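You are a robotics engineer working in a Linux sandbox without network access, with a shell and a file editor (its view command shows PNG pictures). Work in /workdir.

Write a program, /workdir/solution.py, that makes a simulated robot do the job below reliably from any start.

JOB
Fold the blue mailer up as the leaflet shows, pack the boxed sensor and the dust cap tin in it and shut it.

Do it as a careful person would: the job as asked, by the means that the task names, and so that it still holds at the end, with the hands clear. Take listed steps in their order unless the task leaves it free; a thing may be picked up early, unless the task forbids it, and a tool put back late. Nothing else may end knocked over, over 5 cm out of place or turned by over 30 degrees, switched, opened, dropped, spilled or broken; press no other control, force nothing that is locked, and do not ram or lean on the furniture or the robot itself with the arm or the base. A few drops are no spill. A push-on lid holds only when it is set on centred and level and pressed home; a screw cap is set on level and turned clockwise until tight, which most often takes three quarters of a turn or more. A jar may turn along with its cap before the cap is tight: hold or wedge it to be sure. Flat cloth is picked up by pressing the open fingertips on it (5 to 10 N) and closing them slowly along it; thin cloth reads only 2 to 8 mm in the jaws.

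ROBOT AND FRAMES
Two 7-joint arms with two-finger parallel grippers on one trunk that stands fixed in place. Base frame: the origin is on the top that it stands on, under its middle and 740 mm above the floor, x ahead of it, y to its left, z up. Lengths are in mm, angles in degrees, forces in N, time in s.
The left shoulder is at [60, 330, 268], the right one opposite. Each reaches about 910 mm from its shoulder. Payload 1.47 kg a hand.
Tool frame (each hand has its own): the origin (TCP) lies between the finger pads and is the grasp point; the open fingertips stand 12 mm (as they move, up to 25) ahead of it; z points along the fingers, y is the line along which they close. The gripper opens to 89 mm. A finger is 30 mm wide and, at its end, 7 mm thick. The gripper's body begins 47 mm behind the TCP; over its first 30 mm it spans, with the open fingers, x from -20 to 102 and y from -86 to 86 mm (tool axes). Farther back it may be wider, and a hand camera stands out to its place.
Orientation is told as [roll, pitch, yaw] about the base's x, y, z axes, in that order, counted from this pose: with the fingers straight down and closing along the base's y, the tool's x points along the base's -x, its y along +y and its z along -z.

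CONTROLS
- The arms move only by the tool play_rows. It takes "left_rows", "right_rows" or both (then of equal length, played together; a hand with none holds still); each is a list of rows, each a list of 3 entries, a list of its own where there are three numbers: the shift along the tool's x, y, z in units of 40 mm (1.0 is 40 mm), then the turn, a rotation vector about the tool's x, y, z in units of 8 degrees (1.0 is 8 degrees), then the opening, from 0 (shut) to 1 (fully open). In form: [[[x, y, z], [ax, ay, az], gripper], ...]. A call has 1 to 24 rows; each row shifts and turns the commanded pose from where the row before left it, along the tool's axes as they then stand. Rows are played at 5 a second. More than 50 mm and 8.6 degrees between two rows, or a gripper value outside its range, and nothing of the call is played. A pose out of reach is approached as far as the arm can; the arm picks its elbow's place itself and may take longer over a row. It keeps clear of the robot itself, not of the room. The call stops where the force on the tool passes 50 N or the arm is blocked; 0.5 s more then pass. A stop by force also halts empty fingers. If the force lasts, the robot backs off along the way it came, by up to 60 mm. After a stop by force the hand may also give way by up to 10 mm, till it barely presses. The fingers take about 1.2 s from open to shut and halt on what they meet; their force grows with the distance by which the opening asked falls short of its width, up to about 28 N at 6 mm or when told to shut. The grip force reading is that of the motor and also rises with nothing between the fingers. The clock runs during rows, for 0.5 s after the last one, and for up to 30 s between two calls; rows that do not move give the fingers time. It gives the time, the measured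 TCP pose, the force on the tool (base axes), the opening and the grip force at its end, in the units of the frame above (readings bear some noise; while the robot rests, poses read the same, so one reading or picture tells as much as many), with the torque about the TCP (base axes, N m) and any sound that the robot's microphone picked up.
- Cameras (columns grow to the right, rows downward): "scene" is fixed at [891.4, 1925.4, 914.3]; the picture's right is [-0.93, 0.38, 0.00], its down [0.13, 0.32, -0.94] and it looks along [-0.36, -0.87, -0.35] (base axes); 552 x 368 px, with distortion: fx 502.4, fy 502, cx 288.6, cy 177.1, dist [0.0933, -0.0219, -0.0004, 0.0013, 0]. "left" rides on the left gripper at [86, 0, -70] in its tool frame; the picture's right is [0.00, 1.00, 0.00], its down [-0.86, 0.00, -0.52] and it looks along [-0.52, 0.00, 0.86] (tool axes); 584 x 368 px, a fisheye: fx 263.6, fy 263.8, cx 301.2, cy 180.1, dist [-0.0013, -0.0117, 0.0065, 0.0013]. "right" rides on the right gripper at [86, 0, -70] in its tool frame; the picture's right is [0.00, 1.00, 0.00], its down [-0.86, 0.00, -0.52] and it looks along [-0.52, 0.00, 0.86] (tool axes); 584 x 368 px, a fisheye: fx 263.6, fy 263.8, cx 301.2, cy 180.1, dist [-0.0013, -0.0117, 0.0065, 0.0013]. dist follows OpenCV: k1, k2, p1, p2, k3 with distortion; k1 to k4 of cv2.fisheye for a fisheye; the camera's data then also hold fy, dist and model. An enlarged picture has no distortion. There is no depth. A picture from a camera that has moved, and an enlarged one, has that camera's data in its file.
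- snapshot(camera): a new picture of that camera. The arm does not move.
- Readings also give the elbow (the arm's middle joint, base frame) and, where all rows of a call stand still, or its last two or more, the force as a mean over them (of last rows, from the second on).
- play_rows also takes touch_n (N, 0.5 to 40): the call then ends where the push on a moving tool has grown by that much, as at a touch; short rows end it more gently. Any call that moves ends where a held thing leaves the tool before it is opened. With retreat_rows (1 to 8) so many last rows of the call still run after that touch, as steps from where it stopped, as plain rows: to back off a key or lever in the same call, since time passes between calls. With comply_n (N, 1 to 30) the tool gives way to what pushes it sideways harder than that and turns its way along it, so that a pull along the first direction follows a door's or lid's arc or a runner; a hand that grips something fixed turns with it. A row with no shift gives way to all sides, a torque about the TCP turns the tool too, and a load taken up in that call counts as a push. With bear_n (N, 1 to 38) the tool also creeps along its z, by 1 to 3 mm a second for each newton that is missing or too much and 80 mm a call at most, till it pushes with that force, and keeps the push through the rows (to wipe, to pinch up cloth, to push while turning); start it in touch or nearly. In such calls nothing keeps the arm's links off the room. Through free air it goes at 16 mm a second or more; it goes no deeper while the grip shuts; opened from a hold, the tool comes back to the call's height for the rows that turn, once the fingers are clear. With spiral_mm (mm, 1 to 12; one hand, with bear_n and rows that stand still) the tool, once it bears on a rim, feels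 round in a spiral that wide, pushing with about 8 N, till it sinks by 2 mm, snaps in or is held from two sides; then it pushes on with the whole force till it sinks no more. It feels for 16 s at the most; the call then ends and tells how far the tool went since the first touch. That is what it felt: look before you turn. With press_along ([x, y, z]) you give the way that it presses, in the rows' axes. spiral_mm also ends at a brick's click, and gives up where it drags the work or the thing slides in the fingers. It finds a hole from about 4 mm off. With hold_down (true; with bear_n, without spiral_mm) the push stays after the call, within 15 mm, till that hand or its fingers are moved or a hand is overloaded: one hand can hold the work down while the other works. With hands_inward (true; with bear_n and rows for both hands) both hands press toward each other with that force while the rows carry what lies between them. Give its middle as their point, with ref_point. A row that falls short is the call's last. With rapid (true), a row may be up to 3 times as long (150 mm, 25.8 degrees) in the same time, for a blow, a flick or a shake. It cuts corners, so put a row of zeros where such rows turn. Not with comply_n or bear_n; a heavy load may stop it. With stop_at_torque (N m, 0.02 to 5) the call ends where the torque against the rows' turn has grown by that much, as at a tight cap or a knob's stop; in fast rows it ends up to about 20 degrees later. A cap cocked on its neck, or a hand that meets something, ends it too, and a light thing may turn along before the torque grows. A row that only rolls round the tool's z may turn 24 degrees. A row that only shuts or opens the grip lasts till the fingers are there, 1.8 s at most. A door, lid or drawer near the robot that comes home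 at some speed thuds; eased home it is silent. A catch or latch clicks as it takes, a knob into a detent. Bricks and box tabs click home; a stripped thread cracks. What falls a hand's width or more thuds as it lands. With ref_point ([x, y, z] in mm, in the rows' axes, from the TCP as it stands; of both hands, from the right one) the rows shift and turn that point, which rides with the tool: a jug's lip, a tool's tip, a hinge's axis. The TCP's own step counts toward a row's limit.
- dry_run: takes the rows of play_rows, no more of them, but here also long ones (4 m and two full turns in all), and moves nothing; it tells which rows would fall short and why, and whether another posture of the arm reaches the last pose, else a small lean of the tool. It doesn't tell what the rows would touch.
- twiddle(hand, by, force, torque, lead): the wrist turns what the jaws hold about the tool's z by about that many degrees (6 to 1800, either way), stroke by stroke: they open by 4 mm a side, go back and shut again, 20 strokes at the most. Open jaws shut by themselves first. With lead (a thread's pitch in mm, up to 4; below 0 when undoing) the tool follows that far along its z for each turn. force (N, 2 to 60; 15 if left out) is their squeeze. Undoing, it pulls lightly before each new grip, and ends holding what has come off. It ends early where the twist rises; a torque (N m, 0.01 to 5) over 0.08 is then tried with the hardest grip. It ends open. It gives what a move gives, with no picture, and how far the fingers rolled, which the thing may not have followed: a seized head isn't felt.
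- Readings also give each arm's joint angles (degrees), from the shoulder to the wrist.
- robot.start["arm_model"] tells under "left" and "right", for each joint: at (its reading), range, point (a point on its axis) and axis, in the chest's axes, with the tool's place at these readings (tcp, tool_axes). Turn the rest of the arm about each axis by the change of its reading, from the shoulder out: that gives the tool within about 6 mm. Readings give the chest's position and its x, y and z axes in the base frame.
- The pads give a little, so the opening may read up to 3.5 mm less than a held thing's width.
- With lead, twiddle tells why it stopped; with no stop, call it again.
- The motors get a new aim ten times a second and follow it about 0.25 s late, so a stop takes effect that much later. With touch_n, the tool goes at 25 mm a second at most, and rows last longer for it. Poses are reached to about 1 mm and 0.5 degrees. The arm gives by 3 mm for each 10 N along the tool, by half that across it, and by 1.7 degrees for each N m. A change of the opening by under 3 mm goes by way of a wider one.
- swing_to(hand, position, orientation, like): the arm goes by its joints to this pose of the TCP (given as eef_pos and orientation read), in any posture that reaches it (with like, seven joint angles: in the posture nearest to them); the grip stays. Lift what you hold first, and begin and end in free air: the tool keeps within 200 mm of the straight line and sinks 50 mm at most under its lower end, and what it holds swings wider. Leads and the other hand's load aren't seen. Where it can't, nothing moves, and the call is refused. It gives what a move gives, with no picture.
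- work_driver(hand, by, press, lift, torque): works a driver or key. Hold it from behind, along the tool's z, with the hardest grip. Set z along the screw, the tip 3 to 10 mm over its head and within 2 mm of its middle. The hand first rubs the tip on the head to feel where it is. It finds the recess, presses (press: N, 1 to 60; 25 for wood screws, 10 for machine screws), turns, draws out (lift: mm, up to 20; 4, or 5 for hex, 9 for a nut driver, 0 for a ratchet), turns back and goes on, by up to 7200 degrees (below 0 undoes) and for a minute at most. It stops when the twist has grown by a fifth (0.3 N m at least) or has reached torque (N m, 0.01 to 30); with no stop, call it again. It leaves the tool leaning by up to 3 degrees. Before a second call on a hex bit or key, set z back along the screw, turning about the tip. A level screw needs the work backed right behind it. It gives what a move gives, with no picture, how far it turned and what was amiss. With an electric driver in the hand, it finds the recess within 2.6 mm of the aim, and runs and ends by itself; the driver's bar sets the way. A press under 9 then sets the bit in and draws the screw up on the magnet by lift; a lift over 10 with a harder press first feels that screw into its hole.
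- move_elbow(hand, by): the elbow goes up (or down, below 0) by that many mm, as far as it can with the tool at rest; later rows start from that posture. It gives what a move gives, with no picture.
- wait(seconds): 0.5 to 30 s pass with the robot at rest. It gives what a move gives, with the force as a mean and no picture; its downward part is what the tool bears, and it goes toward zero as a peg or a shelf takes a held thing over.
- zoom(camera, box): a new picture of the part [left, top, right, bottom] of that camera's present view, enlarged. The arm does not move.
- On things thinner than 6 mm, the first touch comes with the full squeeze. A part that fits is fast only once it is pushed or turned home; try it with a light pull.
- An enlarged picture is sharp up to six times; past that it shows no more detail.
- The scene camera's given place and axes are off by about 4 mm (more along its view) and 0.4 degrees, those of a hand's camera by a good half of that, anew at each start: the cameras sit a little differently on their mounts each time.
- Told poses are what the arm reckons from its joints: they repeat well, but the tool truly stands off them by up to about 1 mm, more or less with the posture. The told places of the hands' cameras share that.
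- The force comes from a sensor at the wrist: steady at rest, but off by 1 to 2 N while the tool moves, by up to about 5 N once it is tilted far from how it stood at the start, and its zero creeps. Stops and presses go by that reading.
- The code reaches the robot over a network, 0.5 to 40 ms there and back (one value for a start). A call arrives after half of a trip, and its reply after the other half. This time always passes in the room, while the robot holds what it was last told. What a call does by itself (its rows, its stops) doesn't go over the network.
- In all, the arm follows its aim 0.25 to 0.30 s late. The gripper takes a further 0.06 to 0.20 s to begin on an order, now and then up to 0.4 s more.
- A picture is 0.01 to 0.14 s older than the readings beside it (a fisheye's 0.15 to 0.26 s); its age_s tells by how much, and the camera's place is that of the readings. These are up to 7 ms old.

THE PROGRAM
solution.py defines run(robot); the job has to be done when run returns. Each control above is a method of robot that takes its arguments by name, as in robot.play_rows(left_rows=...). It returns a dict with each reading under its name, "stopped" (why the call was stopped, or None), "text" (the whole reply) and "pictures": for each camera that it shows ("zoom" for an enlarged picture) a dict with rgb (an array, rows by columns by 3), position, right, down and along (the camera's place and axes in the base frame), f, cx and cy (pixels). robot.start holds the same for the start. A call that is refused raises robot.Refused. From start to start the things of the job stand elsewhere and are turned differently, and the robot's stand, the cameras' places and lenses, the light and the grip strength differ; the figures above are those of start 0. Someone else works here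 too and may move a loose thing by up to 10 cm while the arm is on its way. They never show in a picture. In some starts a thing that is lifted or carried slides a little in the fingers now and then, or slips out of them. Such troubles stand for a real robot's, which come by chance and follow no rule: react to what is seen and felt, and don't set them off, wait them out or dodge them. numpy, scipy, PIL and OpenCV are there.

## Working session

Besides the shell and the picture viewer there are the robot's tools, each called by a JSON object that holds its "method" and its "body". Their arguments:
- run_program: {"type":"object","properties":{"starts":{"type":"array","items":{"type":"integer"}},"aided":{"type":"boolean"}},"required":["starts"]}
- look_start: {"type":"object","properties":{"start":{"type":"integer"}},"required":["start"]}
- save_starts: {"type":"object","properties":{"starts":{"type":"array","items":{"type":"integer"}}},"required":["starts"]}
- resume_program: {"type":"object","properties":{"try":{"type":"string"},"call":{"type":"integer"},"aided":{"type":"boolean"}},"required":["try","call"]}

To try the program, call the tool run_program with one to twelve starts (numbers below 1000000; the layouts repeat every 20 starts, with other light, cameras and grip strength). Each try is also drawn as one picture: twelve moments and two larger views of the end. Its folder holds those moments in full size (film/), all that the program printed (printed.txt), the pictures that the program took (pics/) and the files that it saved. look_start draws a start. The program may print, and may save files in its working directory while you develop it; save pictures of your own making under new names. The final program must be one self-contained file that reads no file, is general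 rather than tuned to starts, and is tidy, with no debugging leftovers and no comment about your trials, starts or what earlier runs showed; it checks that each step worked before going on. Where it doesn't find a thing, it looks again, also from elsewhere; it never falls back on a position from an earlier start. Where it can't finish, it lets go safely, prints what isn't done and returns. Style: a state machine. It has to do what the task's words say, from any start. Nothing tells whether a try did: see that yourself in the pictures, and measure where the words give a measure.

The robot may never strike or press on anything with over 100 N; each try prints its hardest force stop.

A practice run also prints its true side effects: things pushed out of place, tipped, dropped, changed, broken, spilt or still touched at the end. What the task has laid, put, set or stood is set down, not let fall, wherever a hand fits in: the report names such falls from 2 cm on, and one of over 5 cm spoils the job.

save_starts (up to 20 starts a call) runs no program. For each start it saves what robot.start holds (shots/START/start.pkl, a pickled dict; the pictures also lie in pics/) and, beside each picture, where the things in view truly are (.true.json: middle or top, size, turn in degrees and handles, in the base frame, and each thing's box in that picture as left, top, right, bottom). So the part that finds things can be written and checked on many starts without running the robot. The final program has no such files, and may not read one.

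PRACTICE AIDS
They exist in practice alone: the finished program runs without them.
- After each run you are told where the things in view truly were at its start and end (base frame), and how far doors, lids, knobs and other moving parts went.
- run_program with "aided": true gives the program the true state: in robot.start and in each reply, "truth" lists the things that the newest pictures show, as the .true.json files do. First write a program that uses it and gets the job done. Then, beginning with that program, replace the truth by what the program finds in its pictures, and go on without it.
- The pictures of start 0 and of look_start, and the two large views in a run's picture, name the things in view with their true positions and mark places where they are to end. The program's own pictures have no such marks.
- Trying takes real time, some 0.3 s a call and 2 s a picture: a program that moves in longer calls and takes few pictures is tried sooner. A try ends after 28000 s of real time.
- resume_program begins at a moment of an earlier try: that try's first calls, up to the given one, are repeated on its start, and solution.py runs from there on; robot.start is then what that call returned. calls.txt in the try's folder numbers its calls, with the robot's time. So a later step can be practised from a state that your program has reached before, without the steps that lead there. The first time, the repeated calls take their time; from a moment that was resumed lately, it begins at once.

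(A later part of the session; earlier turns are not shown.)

```bash
cd /workdir && sed -n 420,820p src/e_job.py
```

```text
                     for lean in (8, 22) for out in ((1, 0, 0), (0, 1, 0)) for camera in (1, -1)]
            hand, path = self.pick(item, goals)
            hand.move(path[:-2], step=30)
            if self.set_down(hand, item, *path[-3:]):
                self.items[item.name] = self.carried(item, path[0], path[-1])
            if not self.refine_item(item, self.snap([hand])[0]):
                self.seek_item(item)
            if np.linalg.norm(self.items[item.name][:2] - spot) > 15:
                raise Trouble(f"the {item.name} did not get to its place")

    def plan_front_lift(self):
        """Which hand lifts the front wall and where, and how the other one holds the floor down."""
        best = (-99,)
        for lifter, x, camera in product(self.hands, (30, -30), (-1, 1)):
            path = self.mailer.path([at_front_edge(x, camera, 67, 60), at_front_edge(x, camera, 67, 0),
                                     at_front_edge(x, camera, 50, 36)] + front_scoop(x, camera)[0])
            plan = lifter.plan(path)
            if plan.score < FAIR_SCORE:
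                continue
            home = to_local(self.mailer.place, lifter.other.arm.foot)
            leans = sorted((vec(cos(a), sin(a), 0) for a in (25, 60, 90, 120, 155)), key=lambda out: -out @ home)
            for out, holder_camera in product(leans[:3], (-1, 1)):
                press = pressing(x, 27, out, 40, holder_camera)
                hold = self.mailer.path([backed_off(press, 110), press])
                score = min(plan.score, hands_gap(path, hold) + 20, lifter.other.plan(hold, plan.postures[::4]).score)
                best = max(best, (score, lifter, x, camera, press), key=first)
                if score > GOOD_SCORE:
                    return best
        return best

    def raise_front(self):
        """One hand holds the floor down; the other lifts the front wall by its edge and creases it."""
        self.locate()
        for _ in range(10):
            score, *choice = self.plan_front_lift()
            if score > 2 * FAIR_SCORE and np.hypot(*(self.mailer.place - LIFT_PLACE)[:2]) < 190:
                break
            self.drag(LIFT_PLACE)
        else:
            raise Trouble("the front wall stays out of reach")
        lifter, x, camera, press = choice
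        holder, (scoop, back) = lifter.other, front_scoop(x, camera)
        self.go(holder, self.mailer.path([backed_off(press, 110), press]))
        self.expect_unmoved()
        holder.move(self.mailer.path([backed_off(press, 110), shifted(press, UP * 4)]))
        holder.press_down(HOLD_FORCE, hold=True)
        lifter.travel(self.mailer.path([at_front_edge(x, camera, 110, 90), at_front_edge(x, camera, 67, 0)] + scoop),
                      self.clear_height)
        self.look(4)
        for force in (16, 20, 24):
            if self.mailer["front"] > 7:
                break
            self.lift_front_edge(lifter, x, camera, force)
            lifter.move(self.mailer.path([shifted(scoop[0], UP * 40)]))
            self.mailer.expect("front", 10, 10)
            self.look(4)
        if self.mailer["front"] <= 7:
            raise Trouble("the front wall's edge does not come up")
        lifter.move(self.mailer.path(scoop[:2]), rest=1)
        lifter.move(self.mailer.path(scoop[2:]), step=12, rest=2)
        lifter.move(self.mailer.path(back))
        holder.move([shifted(holder.pose, UP * 15), shifted(backed_off(holder.pose, 120), UP * 50)])
        self.mailer.expect("front", 48, 15)
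        self.locate()
        if self.mailer["front"] < 32:
            raise Trouble("the front wall did not take its crease")

    def lift_front_edge(self, hand, x, camera, force):
        """Presses a pad against the cut edge and lifts the wall by friction."""
        ahead = rot_z(self.mailer.place[2]) @ FRONT
        above, beside, edge = self.mailer.path([at_front_edge(x, camera, reach, z)
                                                for reach, z in ((67, 8), (67, 0), (WALL, 0))])
        hand.move([above], rest=2)
        idle = hand.read("force")
        for sink in (0.5, 1.5, 2.5, 3.5):
            hand.move([shifted(beside, -UP * sink)], step=5, rest=2)
            if (hand.read("force") - idle)[2] > 1.5:
                break
        depth, felt = 0, 0
        for attempt in range(4):
            depth += 0.55 * (force - felt) + (1.5 if attempt and felt < 1.5 else 0)
            hand.move([shifted(edge, -ahead * depth - UP * sink)], step=5, rest=2)
            felt = (hand.read("force") - idle) @ ahead
            if abs(felt - force) < 0.15 * force + 0.7 or depth > 22:
                break
        give = (hand.measured.tip - hand.pose.tip) @ ahead
        hand.move(self.mailer.path([at_front_edge(x, camera, WALL * cos(a) - depth + give * (1 - cos(a)),
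                                                  (WALL - 0.4 * give) * sin(a) + min(2, a / 4) - 0.3)
                                    for a in range(5, 36, 5)]), step=8, rest=2)
        hand.move([shifted(hand.pose, ahead * 30)], step=10)

    def set_front(self):
        """Bends the front wall far past upright and keeps it there, so that it stays up."""
        self.bring_to(WALL_STATION)
        grip = self.hold.grip
        self.move_hold([pinching(grip, a) for a in range(97, 147, 7)])
        self.session.wait(11)
        self.move_hold([pinching(grip, a) for a in range(139, 89, -7)])
        self.front_rest = 85
        self.mailer.expect_all({"front ear+": (-7, 5), "front ear-": (-7, 5)})
        if self.hold.hand.measured.gap < 1.2:
            raise Trouble("the front wall slipped out of the fingers")

    def raise_back(self):
        """The holder tips the blank so that a finger gets under the lid, which levers the back wall up."""
        lever = self.bring_to(WALL_STATION)
        holder, grip, _ = self.hold
        rise, push, back = back_wall_push()
        angle = max(0, self.mailer["back"] - 15)
        entry = [under_lid(angle, -150), under_lid(angle)]
        self.go(lever, self.mailer.path(entry + [under_lid(20)] + rise))
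        tipping = [heeled(grip, 80, 17 * t, 11 * t, vec(60, 271, 0)) for t in (0, 0.3, 0.6, 1)]
        if not angle:
            self.move_hold(tipping)
        lever.move(self.mailer.path(entry[1:]), rest=1)
        self.move_hold(tipping[2::-1] if not angle else tipping[:1])
        holder.grip(24, rest=0)
        self.hold = None
        floor = Pose(vec(0, 0, 8), upright((-1, 0, 0)), 0)
        holder.move(self.mailer.path([Pose(vec(grip.x, -66, 72), floor.rot, 24), shifted(floor, (-10, -15, 64)), floor]))
        holder.press_down(HOLD_FORCE, hold=True)
        self.mailer.expect_all({"front": (84, 6), "back": (max(angle, 8), 4), "lid": (3, 6)})
        self.look()
        lever.move(self.mailer.path([under_lid(a) for a in range(10, 71, 10) if a > angle]), step=25, rest=2)
        lever.move(self.mailer.path([under_lid(a) for a in (55, 40, 28)]))
        self.mailer.expect("back", 35, 10)
        flap = Pose(vec(183, -2, CARD + 4), nodding((cos(25), -sin(25), 0), 5), 62)
        holder.travel(self.mailer.path([at_height(flap, 60), flap]), 110)
        holder.move(self.mailer.path([flap]))
        holder.press_down(HOLD_FORCE, hold=True)
        self.look()
        if self.mailer["back"] < 20:
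            raise Trouble("the back wall did not come up")
        lever.move(self.mailer.path(rise), step=30)
        for seconds in (12, 25):
            lever.move(self.mailer.path(push), step=15)
            lever.press_down(18, rows=10)
            self.session.wait(seconds)
            lever.move(self.mailer.path(back[:-1]), step=30, rest=3)
            self.mailer.expect_all({"back": (85, 6), "back ear+": (-8, 8), "back ear-": (-8, 8)})
            self.look()
            if self.mailer["back"] > 80:
                break
            lever.move(self.mailer.path(back[-2::-1]), step=30)
        else:
            lever.move(self.mailer.path(back[:-1]), step=30)
        lever.move(self.mailer.path(back[-1:] + [shifted(back[-1], (-120, 120, 60))]))
        holder.move([shifted(holder.pose, UP * 15), at_height(holder.pose, 130)])
        if self.mailer["back"] < 74:
            raise Trouble("the back wall does not stay up")

    def fold_ears(self, side):
        hand, sign = self.bring_to(SIDE_STATIONS[side]), suffix(side)
        paths = {"back ear" + sign: ear_path(side, 1), "front ear" + sign: ear_path(side, -1)}
        todo = [ear for ear in paths if self.mailer[ear] < 70]
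        whole = [pose for ear in todo for part in paths[ear] for pose in part]
        self.go(hand, self.mailer.path(whole + sum(side_wall_paths(side), [])))
        for ear in todo:
            fold, back = map(self.mailer.path, paths[ear])
            hand.move(fold[:2])
            hand.move(fold[2:], step=15)
            self.session.wait(4)
            hand.move(back, step=25)
            self.mailer.expect(ear, 90, 15)
        self.look(3)
        if min(self.mailer[ear] for ear in paths) < 60:
            raise Trouble("an ear still stands out")

    def raise_side(self, hand, side):
        """The holder tips the blank so that a finger gets under the side flap, which is then raised."""
        entry, rise, roll, tuck = map(self.mailer.path, side_wall_paths(side))
        self.approach(hand, entry + rise + roll + tuck)
        grip, other_flat = self.hold.grip, self.mailer["outer" + suffix(-side)] < 45
        if other_flat:
            behind, nudge = map(self.mailer.path, back_wall_nudge(side))
            hand.move(behind)
            hand.move(nudge, step=12, rest=5)
            hand.move(behind[::-1], step=25)
            self.mailer.expect("back", 86, 4)
        hand.move(entry[:2])
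        roll_by, pivot = (7, 216) if other_flat else (6, 90)
        self.move_hold([heeled(grip, 90, -side * roll_by, 0, vec(-side * pivot, 0, 0))])
        hand.move(entry[2:])
        self.move_hold([pinching(grip)])
        hand.move(rise, step=20)
        hand.move(roll, step=10, rest=3)

    def lock_side(self, side):
        """Raises a side wall, rolls its inner half over the ears and presses its tabs into the floor."""
        hand, sign = self.bring_to(SIDE_STATIONS[side]), suffix(side)
        flat, sprung, locked = ({crease + sign: (angle, slack) for crease, angle in zip(SIDE_CREASES, angles)}
                                for angles, slack in (((3, 0, 0), 3), ((45, 52, 35), 15), ((90, 91, 88), 3)))
        tuck = self.mailer.path(side_wall_paths(side)[-1])
        if self.mailer["outer" + sign] < 25:
            self.raise_side(hand, side)
        else:
            regain = self.mailer.path(regain_path(side, max(35, self.mailer["outer" + sign])))
            self.go(hand, regain + tuck)
            hand.move(regain, step=12)
            del tuck[0]
        self.mailer.expect_all(sprung)
        if hand.move(tuck, step=5, touch_n=14):
            raise Trouble("the side wall's inner half does not go down")
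        clicked = self.seat_tabs(hand, side)
        self.mailer.expect_all(locked)
        if not clicked:
            self.decide([flat, sprung, locked])
        if self.mailer["outer" + sign] < 82:
            raise Trouble("the side wall's tabs do not hold")
        self.mailer.expect_all({"front ear" + sign: (90, 0), "back ear" + sign: (90, 0)})
        self.front_rest = 89

    def seat_tabs(self, hand, side):
        """Squeezes the two halves of the wall together and presses on its top. True if both tabs click."""
        clicks = self.session.clicks
        for lean in (8, 12, 16):
            for pose in self.mailer.path(squeeze_path(side, lean)):
                hand.move([pose], step=3, turn=1.5, rest=2)
            if hand.measured.gap < 13:
                hand.press_down(15, rows=8)
                break
        hand.grip(36, rest=1)
        hand.move([at_height(hand.pose, 80)])
        top = self.mailer.path([astride(side, 79, 80, 0)])[0]
        hand.move([top], rest=2)
        for force in (18, 28):
            hand.move([at_height(top, 68)])
            hand.press_down(force, rows=8)
            hand.move([at_height(top, 90)])
            hand.take_readings()
            if self.session.clicks - clicks >= 2:
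                break
        hand.move([at_height(top, 130)])
        return self.session.clicks - clicks >= 2

    def pack(self, item, spot, rot):
        """Sets the item down on the mailer's floor. Gives the hand that did it."""
        self.let_go()
        self.locate()
        way = to_base(self.mailer.place, [(np.sign(self.in_mailer(item)[0]) * 170, -35, 0), (*spot, 0)])
        hand, path = self.pick(item, [Goal(rot_z(self.mailer.place[2]) @ rot, way[:, :2], 76, CARD)])
        hand.move(path[:2], step=30)
        before = self.mailer.place
        self.look(4)
        above, down, free = self.mailer.path([Pose(to_local(before, p.tip), rot_z(-before[2]) @ p.rot, p.gap)
                                              for p in path[-3:]])
        if self.set_down(hand, item, above, down, free):
            self.items[item.name] = self.carried(item, path[0], down)
        return hand

    def look_inside(self, hand, item):
        """Measures the item from above the open mailer; raises Trouble if it is not in there."""
        x = self.in_mailer(item)[0] if self.is_inside(item) else 0
        self.approach(hand, self.mailer.path([Pose(vec(x, 0, 150), nodding(FRONT, 8), 78)]))
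        self.look(4)
        view = self.views[self.hands.index(hand)]
        if not self.refine_item(item, view):
            self.seek_item(item)
            self.refine_item(item, view)
        if not self.is_inside(item):
            raise Trouble(f"the {item.name} is not in the mailer")

    def pack_sensor(self):
        """The sensor is set down where the fingers fit beside it, and then pushed toward the -x wall."""
        rot = nodding(FRONT, 8)
        hand = self.free_hand() if self.is_inside(SENSOR) else self.pack(SENSOR, (-17, 0), rot)
        for _ in range(3):
            self.look_inside(hand, SENSOR)
            x = self.in_mailer(SENSOR)[0]
            if x < SENSOR_SPOT[0] + 4:
                return
            start, end = x + 43, SENSOR_SPOT[0] + 39
            path = self.mailer.path([Pose(vec(x, 0, z), rot, 0) for x, z in
                                     ((start, 100), (start, 11), (end, 11), (end + 8, 11), (end + 8, 100))])
            hand.move(path[:1], rest=2)
            hand.move(path[1:2])
            hand.move(path[2:3], step=8)
            hand.move(path[3:])
            self.items[SENSOR.name] = np.r_[to_base(self.mailer.place, (*SENSOR_SPOT, 0))[:2], self.items[SENSOR.name][2]]
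        raise Trouble("the boxed sensor does not slide to its place")

    def pack_tin(self):
        if not self.is_inside(TIN):
            self.look_inside(self.pack(TIN, TIN_SPOT, nodding((1, -1, 0), 8)), TIN)

    def fold_wing(self, side):
        wing = "wing" + suffix(side)
        if self.mailer[wing] >= 85:
            return
        hand = self.bring_to(LID_STATIONS[side])
        fold, back = map(self.mailer.path, wing_path(side))
        self.approach(hand, fold + back)
        hand.move(fold[:2])
        hand.move(fold[2:-1], step=12)
        hand.move(fold[-1:], rest=3)
        self.session.wait(5)
        hand.move(back, step=20)
        self.mailer.expect_all({wing: (93, 10), "back": (90, 3)})

    def fold_tuck(self):
        if self.mailer["tuck"] >= 35:
            return
        hand = self.bring_to(LID_STATIONS[-1])
        fold, back = map(self.mailer.path, tuck_path(-1))
        self.go(hand, fold + back + self.mailer.path(sum(wing_path(-1), [])))
        hand.move(fold[:2])
        hand.move(fold[2:3], rest=2)
        if hand.measured.gap < 1.2:
            raise Trouble("the tuck flap is not between the fingers")
        hand.move(fold[3:], rest=4)
        hand.move(back)
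        self.mailer.expect_all({"tuck": (55, 10), "lid": (0, 5)})

    def check_flaps(self):
        """Gives the state that folds a flap again if that one would not go into the box."""
        hand = self.hold.hand if self.hold else self.left
        self.stand_back(hand.other)
        self.let_go()
        self.inspect(hand=hand)
        for crease, least, state in (("wing+", 85, "fold the right wing"), ("tuck", 35, "fold the tuck flap"),
                                     ("wing-", 85, "fold the left wing")):
            if self.mailer[crease] < least:
                return state
        return None

    def measure_lid(self):
        """Looks from both sides, and takes the position of the lid that explains the views best."""
        for hand in self.hands:
            self.stand_back(hand)
        self.decide([{"lid": (lid, 10), "tuck": (tuck, 10 if lid < 60 else 0)}
                     for lid, tuck in ((90, 90), (72, 100), (45, 65), (20, 65), (0, 55))], moved=20)
        self.inspect()

    def shut(self):
        hand, lid = self.left, self.mailer["lid"]
        catch, swing, home = shut_paths(max(0, lid) if lid < 60 else 0)
        path = catch + swing if lid < 60 else [shifted(home[1], UP * 30)]
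        above = at_height(path[0], self.clear_height)
        self.go(hand, self.mailer.path([above] + path + home))
        self.locate(4)
        hand.move(self.mailer.path([above] + path[:2]))
        if lid >= 60 or not hand.move(self.mailer.path(path[2:] + home[:2]), step=10, touch_n=14):
            hand.move(self.mailer.path(home[2:]), step=10, touch_n=20)
            self.session.wait(15)
        hand.move([shifted(hand.pose, UP * 10)], step=3)
        hand.move([shifted(hand.pose, UP * 120)])
        self.measure_lid()
        if self.mailer["lid"] < 86:
            raise Trouble("the lid does not stay shut")
        for hand in self.hands:
            self.stand_back(hand)


# Each state: the step that does it, that step's arguments, and the state that follows unless the
# step names another. A state whose step is in trouble is entered again.
STATES = {
    "find the things": (Job.survey, (), "make room"),
    "make room": (Job.clear_table, (), "raise the front wall"),
    "raise the front wall": (Job.raise_front, (), "set the front wall"),
    "set the front wall": (Job.set_front, (), "raise the back wall"),
    "raise the back wall": (Job.raise_back, (), "fold the left ears"),
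    "fold the left ears": (Job.fold_ears, (-1,), "lock the left wall"),
    "lock the left wall": (Job.lock_side, (-1,), "fold the right ears"),
    "fold the right ears": (Job.fold_ears, (1,), "lock the right wall"),
    "lock the right wall": (Job.lock_side, (1,), "pack the sensor"),
    "pack the sensor": (Job.pack_sensor, (), "pack the tin"),
    "pack the tin": (Job.pack_tin, (), "fold the right wing"),
    "fold the right wing": (Job.fold_wing, (1,), "fold the tuck flap"),
    "fold the tuck flap": (Job.fold_tuck, (), "fold the left wing"),
    "fold the left wing": (Job.fold_wing, (-1,), "check the flaps"),
    "check the flaps": (Job.check_flaps, (), "shut the lid"),
    "shut the lid": (Job.shut, (), None),
}
TRIES = 3


def work(job, state):
    entries = Counter()
    while state:
        entries[state] += 1
        if entries[state] > TRIES:
            job.withdraw()
            print("Not done: " + ", ".join(list(STATES)[list(STATES).index(state):]) + ".")
            return
        step, arguments, following = STATES[state]
        try:
            state = step(job, *arguments) or following
        except (Trouble, job.session.robot.Refused) as trouble:
            print(f"Could not {state}: {trouble}.")
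            job.withdraw()
    print("The mailer is folded, packed and shut.")


def run(robot):
    work(Job(robot), "find the things")
```

```bash
cd /workdir && cat src/d_paths.py && cat src/z_dev.py && cat dev/sub.py dev/brief.sh dev/log.sh
```

```text
# ---------------------------------------------------------------- paths in the mailer's frame
# `camera` is +1 or -1 and tells on which side of a leaning hand its camera stands.
# `side` is +1 or -1 for the mailer's side at +x or -x.

FRONT_CREASE = vec(0, -HALF_DEPTH, CARD / 2)
LID_CREASE = vec(0, 53.3, 62.2)   # with the back wall upright


def leaning(point, out, lean, camera, gap, offset=0.0):
    """The hand with its wrist leaning toward `out`, and its fingers opening in that plane.

    `point` lies on the line through the fingertips, `offset` from their middle toward `out`.
    """
    out = unit(out)
    rot = tool_axes(-(sin(lean) * out + cos(lean) * UP), camera * np.cross(UP, out))
    return Pose(vec(*point) - offset * (cos(lean) * out - sin(lean) * UP), rot, gap)


def nodding(out, lean, camera=1):
    """The tool's axes with the wrist leaning toward `out`, and the fingers opening across that."""
    return tool_axes(-(sin(lean) * unit(out) + cos(lean) * UP), camera * unit(out))


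def on_flap(crease, out, angle, radius):
    """The place on a raised flap's outer face at `radius` from its crease."""
    along, normal = out * cos(angle) + UP * sin(angle), out * sin(angle) - UP * cos(angle)
    return crease + radius * along + normal * CARD / 2


def not_below(point, z):
    return vec(point[0], point[1], max(point[2], z))


def backed_off(pose, distance):
    return shifted(pose, -pose.rot[:, 2] * distance)


def pressing(x, y, out, lean, camera):
    """Shut fingers on card that lies on the table."""
    return leaning((x, y, CARD), out, lean, camera, 0, 6)


def viewing(target, azimuth, distance):
    """The hand with its camera looking steeply down at the target."""
    out = vec(cos(azimuth), sin(azimuth), 0)
    rot = tool_axes(-UP * cos(7) + out * sin(7), out)
    eye = target + distance * (out * sin(15) + UP * cos(15))
    return Pose(eye - rot @ CAMERA_SEAT + rot[:, 2] * finger_length(FULL_GAP), rot, FULL_GAP)


def at_front_edge(x, camera, reach, z):
    """The outer pad flat against the front wall's cut edge, `reach` from the crease."""
    return leaning((x, -HALF_DEPTH - reach, z), FRONT, 5, camera, 44, 22)


def front_scoop(x, camera):
    """The outer finger slips under the raised edge and folds the wall past upright; the way back."""
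    def under(angle, radius, lean):
        point = on_flap(FRONT_CREASE + vec(x, 0, 0), FRONT, angle, radius)
        return leaning(not_below(point, 7.5), FRONT, lean, camera, 36, 18)

    fold = [(0, 75, 45), (5, 56, 45), (15, 52, 45), (30, 50, 45), (45, 46, 40), (60, 44, 30),
            (75, 44, 25), (90, 44, 20), (105, 44, 20)]
    back = [(85, 44, 20), (65, 44, 20), (50, 46, 25), (50, 110, 25)]
    return ([shifted(under(0, 80, 45), UP * 20)] + [under(*step) for step in fold],
            [under(*step) for step in back])


# Where along the front wall a hand pinches it.
Grip = namedtuple("Grip", "x camera")


def pinching(grip, wall=90, gap=0):
    """The fingers on both faces of the front wall, which stands at the given angle."""
    pose = leaning((grip.x, -HALF_DEPTH, 35.5), FRONT, 0, grip.camera, gap)
    return swung(pose, rot_x(90 - wall), FRONT_CREASE)


def pinch_path(grip, wall):
    wall = max(50, wall)
    around = pinching(grip, wall, 44)
    return [backed_off(around, 50), around, pinching(grip, wall), pinching(grip)]


def heeled(grip, wall, roll, pitch, pivot):
    """The pinch that tips the whole mailer about a place on the table and so lifts its far parts."""
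    pose, crease = pinching(grip, wall), FRONT_CREASE + vec(grip.x, 0, 0)
    moved = pivot + rot_y(roll) @ rot_x(-pitch) @ (crease - pivot)
    return Pose(moved + rot_y(roll) @ (pose.tip - crease), rot_y(roll) @ pose.rot, 0)


def tilted(roll, pitch, camera):
    return rot_x(-pitch) @ rot_y(roll) @ upright(camera)


def under_lid(angle, x=-50, radius=185):
    """Shut fingers that come from the -x side and bear the lid, which is in line with the back wall."""
    roll, pitch = np.interp(angle, [40, 90, 125], [-50, -35, -10]), np.interp(angle, [40, 90, 140], [0, 15, 20])
    tip = vec(x, HALF_DEPTH + radius * cos(angle), max(8, CARD / 2 + radius * sin(angle)))
    return Pose(tip, tilted(roll, pitch, BACK), 0)


def back_wall_push():
    """Over the top by the lid, down to the wall itself and far past upright; the way back."""
    def on_wall(angle, radius, pitch, roll=-5):
        rot = tilted(roll, pitch, BACK)
        return Pose(on_flap(vec(0, HALF_DEPTH, CARD / 2), BACK, angle, radius) + rot[:, 0] * 16, rot, 0)

    rise = [under_lid(a) for a in range(40, 91, 10)] + [under_lid(100, -40, 175), under_lid(110, -25, 150)]
    rise += [on_wall(115, 110, 20, -15), on_wall(122, 80, 15, -10), on_wall(130, 52, 10)]
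    back = [(130, 52, 10), (110, 54, 20), (90, 56, 25), (70, 60, 35), (70, 140, 35)]
    return rise, [on_wall(140, 50, 5), on_wall(145, 50, 0)], [on_wall(*step) for step in back]


def from_side(side, x, y, z):
    """Shut fingers that slant in from the side; the point is on their upper edge."""
    return leaning((side * x, y, z), (side, 0, 0), 50, -side, 0, -6)


def ear_path(side, end):
    """From outside, the fingers sweep the front (end -1) or back ear far in; the way back."""
    def at(x, y, z=14.5):
        return from_side(side, x, end * y, z)

    def on_ear(angle, radius, z=14.5):
        x, y = 85 + radius * cos(angle) + 1.5 * sin(angle), 56 - radius * sin(angle) + 1.5 * cos(angle)
        return at(x, y + (16 if angle < 90 else -16), z)

    fold = [(0, 35), (25, 35), (50, 35), (78, 38), (100, 26, 18), (115, 30, 23), (130, 32, 25),
            (145, 34, 25), (160, 34, 25)]
    back = [(145, 34, 20), (130, 34, 16), (110, 30)]
    return ([at(175, 88, 50), at(150, 88), at(120, 88)] + [on_ear(*step) for step in fold],
            [on_ear(*step) for step in back] + [at(100, 12), at(150, 12, 50)])


def back_wall_nudge(side):
    """The way round behind the lid's wing, and the push that sets the back wall upright."""
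    way = [(165, 12, 70), (148, 60, 125), (145, 118, 125), (105, 118, 125), (105, 100, 125)]
    return [from_side(side, *step) for step in way], [from_side(side, 105, 50, 125)]


def side_wall_paths(side):
    """Under the side flap; up with it; its inner half over the ears; and down inside them."""
    out = vec(side, 0, 0)

    def under(point, lean, gap=0):
        return leaning(not_below(point, 12), out, lean, -side, gap, -gap / 2 - 6)

    entry = [under(out * 240 + UP * 52, 50), under(out * 240, 50), under(out * 196, 50)]
    rise = [under(on_flap(out * HALF_WIDTH + UP * CARD / 2, out, angle, 107), lean)
            for angle, lean in ((12, 50), (25, 50), (40, 50), (55, 45), (70, 35), (85, 25))]
    roll = [under(on_flap(out * 84 + UP * 62.6, out, angle, 44), lean, gap)
            for angle, lean, gap in ((100, 20, 0), (120, 14, 18), (140, 8, 38), (160, 4, 53))]
    tuck = [astride(side, x, z, gap) for x, z, gap in ((99, 64, 53), (97, 54, 48), (94, 40, 42), (91.5, 28, 36))]
    return entry, rise, roll, tuck


def regain_path(side, outer):
    """The open hand comes astride a side wall that has sprung back, and sets it upright again."""
    return [swung(astride(side, 101, z, 56), rot_y(side * (90 - outer) * share), vec(side * HALF_WIDTH, 0, 0))
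            for z, share in ((135, 1), (58, 1), (56, 0.5), (54, 0))]


def squeeze_path(side, lean):
    """The hand rights itself as it shuts, so that the inner finger lifts the tabs over the floor."""
    def at(share, gap):
        return swung(astride(side, 90, 22, gap), rot_y(-side * lean * share), vec(side * 90, 0, 59))

    return [at(1, 38), at(1, 22 + 0.65 * lean), at(0.7, 17 + 0.4 * lean), at(0.35, 12 + 0.2 * lean), at(0, 7)]


def astride(side, x, z, gap):
    """The upright hand over a side wall, its outer pad at x."""
    return leaning((side * x, 0, z), (side, 0, 0), 0, -side, gap, gap / 2)


def sideways(side, lean):
    return tool_axes(vec(-side * sin(lean), 0, -cos(lean)), UP)


def wing_path(side):
    """A finger sweeps the wing forward and in, and the hand squeezes it to the lid; the way back."""
    def at(x, y, gap=56):
        return Pose(LID_CREASE + vec(side * x, y + gap / 2, 55), sideways(side, 70), gap)

    fold = [(175, 44), (110, 44), (110, 4), (107, -18), (99, -33), (86, -38), (72, -38, 46),
            (60, -33, 40), (48, -25, 30), (46, -11.5, 13)]
    back = [(46, -40, 48), (56, -66, 78), (160, -66, 78)]
    return [at(*step) for step in fold], [at(*step) for step in back]


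def tuck_path(side):
    """From the side, the hand pinches the tuck flap and bends it forward; the way back."""
    def at(x, angle, gap, give):
        tip = LID_CREASE + rot_x(-give) @ (UP * LID_DEPTH + rot_x(angle) @ vec(side * x, 0, 35))
        return Pose(tip, rot_x(angle - give) @ sideways(side, 90), gap)

    fold = [(150, 0, 50, 0), (50, 0, 50, 0)] + [(50, a, 0, min(7, a / 6)) for a in range(0, 111, 22)]
    back = [(50, 85, 0, 5), (50, 60, 0, 0), (50, 60, 36, 0), (140, 60, 36, 0)]
    return [at(*step) for step in fold], [at(*step) for step in back]


def on_lid(angle, from_ridge, lean, gap):
    """The back finger on the outside of the lid, which is `angle` forward of upright."""
    point = on_flap(LID_CREASE, BACK, 90 + angle, LID_DEPTH - from_ridge)
    return leaning(point, BACK, lean, 1, gap, gap / 2)


def shut_paths(lid):
    """The open hand takes lid and tuck flap as a V, swings the flap in, and presses the lid home."""
    def on_tuck(angle, radius):
        return on_flap(LID_CREASE + UP * LID_DEPTH, BACK, 90 + angle, radius)

    def front_finger(angle, gap):
        return leaning(on_tuck(angle, 35), BACK, 25, 1, gap, -gap / 2)

    def both(angle, from_ridge, radius):
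        back, front = on_flap(LID_CREASE, BACK, 90, LID_DEPTH - from_ridge), on_tuck(angle, radius)
        span = front - back
        return leaning((back + front) / 2, BACK, np.degrees(np.arctan2(span[2], -span[1])), 1,
                       np.linalg.norm(span))

    catch = [shifted(front_finger(30, 52), (0, 15, 25)), front_finger(30, 52), front_finger(55, 52),
             front_finger(80, 50), both(100, 22, 35), both(118, 25, 33)]
    swing = [swung(catch[-1], rot_x(angle), LID_CREASE) for angle in range(10, 67, 8) if angle > lid]
    home = [(66, 25, -30, 46), (68, 27, -10, 66), (75, 30, 0, 66), (84, 32, 0, 66), (93, 32, 0, 66)]
    return [swung(pose, rot_x(lid), LID_CREASE) for pose in catch], swing, [on_lid(*step) for step in home]


def way_between(start, goal, turn):
    """Places from start to goal; the shift is made early, the turn evenly."""
    share = np.linspace(0, 1, max(int(abs(turn) / 10), 4) + 1)[1:, None]
    return np.hstack([start[:2] + (goal[:2] - start[:2]) * np.minimum(1, 1.5 * share), start[2] + turn * share])


def carry_path(places, grip):
    return [placed(place, [shifted(pinching(grip), UP)])[0] for place in places]




# ======== dev hooks
import builtins,pickle,time,traceback,os,copy
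np.set_printoptions(precision=1,suppress=True,linewidth=250)
_log=open('log.txt','w'); _T0=time.time(); D={'calls':0,'truth':{},'fresh':[],'looks':0,'job':None}
def print(*a): builtins.print(*a,file=_log,flush=True)
TN={'front':'front wall','back':'back wall','lid':'lid','tuck':'tuck flap'}
for _s,_n in(('-','left'),('+','right')):
    TN.update({'front ear'+_s:_n+' front ear','back ear'+_s:_n+' back ear','outer'+_s:_n+' outer wall','top'+_s:_n+' wall top','inner'+_s:_n+' inner wall','wing'+_s:_n+' lid wing'})
def _short(c): return ''.join(w[0] for w in c.split())+(c[-1] if c[-1] in'+-' else '')
_call=Session.call
def call(s,control,**kw):
    try: r=_call(s,control,**kw); D['calls']+=1
    except s.robot.Refused as e:
        print('    refused',control,str(e)[:100],kw.get('hand'),np.round(kw.get('position',[0])),np.round(kw.get('like',[0]))); raise
    if 'truth' in r and control=='snapshot':
        tr=r['truth']; tr=tr.get('things',tr) if isinstance(tr,dict) else tr
        for t in tr: n=t['name'].replace('blue mailer ',''); D['truth'][n]=t; D['fresh'].append(n)
    where=lambda:'/'.join(f.name for f in traceback.extract_stack()[:-2] if f.name not in('call','play','move','run','work','<module>','step','f','_run_code','_run_module_as_main'))[-60:]
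    if r.get('stopped') and not('touch_n' in kw): print('    STOP',r['t'],r['stopped'][:70],where())
    if 'out of reach' in r.get('text',''): print('    REACH',r['t'],where(),[l[:200] for l in r['text'].split('\n') if 'reach' in l],[np.round(r[h+'_joint angles']) for h in('left','right') if h+'_rows' in kw],[np.round(r[h+'_eef_pos']) for h in('left','right') if h+'_rows' in kw])
    m=re.search(r'heard:(.*)',r.get('text',''))
    if m: print('    heard',r['t'],m.group(1)[:60])
    if VERBOSE==2 and control!='snapshot': print(f"    {control} t{r['t']} L{np.round(r['left_force'])} z{r['left_eef_pos'][2]} R{np.round(r['right_force'])} z{r['right_eef_pos'][2]}",where()[-28:],[l[:150] for l in r['text'].split('\n') if 'bear' in l or 'push' in l or 'press' in l])
    elif control=='play_rows':
        h='left' if 'left_rows' in kw else 'right'; F=np.array(r[h+'_force'])
        if VERBOSE or (np.linalg.norm(F)>24 and 'bear_n' not in kw): print(f"    {h[0]} t{r['t']} F{F.round()} gap{r[h+'_finger_gap']}",where())
    return r
Session.call=call
_snap=Workbench.snap
def snap(s,hands=None): D['fresh']=[]; return _snap(s,hands)
Workbench.snap=snap
def tplace(n): t=D['truth'][n]; return vec(*t['centre'][:2],t['yaw'])
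_fit=fit_mailer
def fit_mailer(views,shape,spread,hands=()):
    f=_fit(views,shape,spread,hands); D['looks']+=1; j=D['job']; T=D['truth']; fr=D['fresh']
    e=''
    if 'blue mailer' in fr or 'inside' in fr:
        if 'blue mailer' in fr:
            p=tplace('blue mailer'); e=f"err{np.r_[to_local(p,(*f.shape[:2],0))[:2],wrap(f.shape[2]-p[2])]}"+(f" tilt{T['blue mailer']['tilt']}" if T['blue mailer'].get('tilt') else '')
    seen=D.setdefault('seen',{}); cur={c:(a,T[TN[c]]['now'] if TN[c] in fr else seen.get(c,(0,0))[1]) for c,a in zip(CREASES,f.shape[3:])}
    ch={c:v for c,v in cur.items() if abs(v[0]-seen.get(c,(0,0))[0])>4 or abs(v[1]-seen.get(c,(0,0))[1])>2}; seen.update(ch)
    ang=' '.join(f"{_short(c)}{a:.0f}/{t:.0f}" if TN[c] in fr else f"{_short(c)}{a:.0f}" for c,(a,t) in ch.items())
    print(f"  L{D['looks']} t{j.session.reading['t']:.0f} {f.shape[:3].round()} {e} ag{f.agreement:.2f} o{f.overlap:.0f} d{f.doubt[:2].max():.1f} {ang}")
    pickle.dump(([(v.hand.side,v.picture,v.tool,v.hand.mount_error) for v in views],shape,spread,f.shape,{n:T[n] for n in fr}),open(f"look{D['looks']}.pkl",'wb'))
    return f
_fi=fit_item
def fit_item(view,item,guess,foot=0.0):
    p,sh=_fi(view,item,guess,foot); t=D['truth'].get(item.name) if item.name in D['fresh'] else None
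    print(f"  item {item.name} {p.round()} share{sh:.2f}",f"err{(p-tplace(item.name))[:2]} z{t['centre'][2]} tilt{t['tilt']}" if t else '',f"in box {to_local(D['job'].mailer.place,(*p[:2],0))[:2]}" if foot else ''); return p,sh
def peek(tag):
    j=D['job']; D['fresh']=[]; j.session.call('snapshot',camera='scene'); T=D['truth']; fr=D['fresh']
    b=f"{tplace('blue mailer').round()}" if 'blue mailer' in fr else ''
    last=D.setdefault('last',{}); now={c:T[TN[c]]['now'] for c in CREASES if TN[c] in fr}; ch={c:a for c,a in now.items() if abs(a-last.get(c,0))>1.5}; last.update(ch)
    if 'blue mailer' in fr and T['blue mailer'].get('tilt'): b+=f" tilt{T['blue mailer']['tilt']}"
    if b==last.get('b'): b=''
    else: last['b']=b
    print(f"   <{tag}> t{j.session.reading['t']:.0f} {b}",' '.join(f"{_short(c)}{a:.0f}" for c,a in ch.items()))
def _peeked(fn):
    def f(h,*a,**k):
        c=traceback.extract_stack()[-2]
        if c.name in PEEK and fn.__name__=='move' and any(w in c.line for w in SPLIT):
            path=list(a[0])
            for i,p in enumerate(path):
                kk=dict(k)
                if i<len(path)-1: kk.pop('rest',0)
                r=fn(h,[p],*a[1:],**kk); peek(f"{c.line[10:24]}#{i} F{(h.read('force')@rot_z(D['job'].mailer.place[2])).round()} g{h.measured.gap:.0f}")
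                if r: break
            return r
        r=fn(h,*a,**k)
        if c.name in PEEK: peek(f"{c.line[5:34]} F{(h.read('force')@rot_z(D['job'].mailer.place[2])).round()} g{h.measured.gap:.0f} z{h.measured.tip[2]:.0f}")
        return r
    return f
Hand.move=_peeked(Hand.move); Hand.press_down=_peeked(Hand.press_down)
_travel=Hand.travel
def travel(h,path,height):
    if VERBOSE: 
        p=h.plan([opened(at_height(path[0],max(height,path[0].tip[2])),h.gap)]+list(path),h.other.posture); print('    travel',h.side,h.pose.tip,h.posture[0].round(),'->',path[0].tip,round(p.score),None if p.postures is None else p.postures[0].round())
    _travel(h,path,height)
    if VERBOSE: print('    arrived',h.posture[0].round())
Hand.travel=travel
def _wrap_state(name,fn):
    def step(job,*a):
        print(f"== {name} call{D['calls']} t{job.session.reading['t']} real{time.time()-_T0:.0f}")
        if not FAKE:
            s=job.session; keep=s.robot; s.robot=None; v=job.views; job.views=[]; rd=s.reading; s.reading={k:x for k,x in rd.items() if k not in('pictures','truth')}
            save_state(job,name); s.robot=keep; job.views=v; s.reading=rd
        if name in STOP_AT: raise SystemExit
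        return fn(job,*a)
    return step
class _P(pickle.Pickler):
    def persistent_id(s,o): return o.__name__ if isinstance(o,type) and globals().get(o.__name__) is o and o.__module__==__name__ else None
class _U(pickle.Unpickler):
    def persistent_load(s,n): return globals()[n]
def save_state(job,name):
    with open(f"state{D['calls']}.pkl",'wb') as f: _P(f).dump((job,name))
for _n,(_f,_a,_x) in list(STATES.items()): STATES[_n]=(_wrap_state(_n,_f),_a,_x)
def run(robot):
    if 'arm_model' in robot.start and not RESUME: job,state=Job(robot),'find the things'
    else:
        opts=[(_U(open(f'/workdir/runs/{r}/state{n}.pkl','rb')).load(),n) for r,n in RESUME]
        (job,state),D['calls']=min(opts,key=lambda o:abs(o[0][0].session.reading['t']-robot.start['t'])); job.session.robot=robot; job.__dict__.setdefault('front_rest',89)
    D['job']=job
    try: work(job,state)
    except SystemExit: pass
    except Exception: print(traceback.format_exc())
    print('end t',job.session.reading['t'],'real',round(time.time()-_T0))
class F:
    def __init__(s,n): s.p='/workdir/src/'+n+'.py'; s.s=open(s.p).read()
    def __call__(s,a,b,n=1):
        assert s.s.count(a)>=1,a
        assert n==0 or s.s.count(a)==n,(a,s.s.count(a))
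        s.s=s.s.replace(a,b); open(s.p,'w').write(s.s)
    def between(s,a,b,new):
        i=s.s.index(a); j=s.s.index(b,i); s.s=s.s[:i]+new+s.s[j:]; open(s.p,'w').write(s.s)
A,B,C,P,J,Z=[F(n) for n in('a_geom','b_arm','c_vision','d_paths','e_job','z_dev')]
#!/bin/bash
# usage: brief.sh 040
cd /workdir; for d in runs/$1_*; do echo "#### $d"; awk '/^==/{st=$0; next} /^  L[0-9]/{next} /^  item/{next} /heard/{next} /held thing left/{next} {if(st!=""){print st; st=""}; print}' $d/log.txt | cut -c1-${2:-200}; done
#!/bin/bash
cd /workdir; d=$(ls -d runs/* | tail -${1:-1} | head -1); echo $d; cat $d/log.txt | cut -c1-260
```

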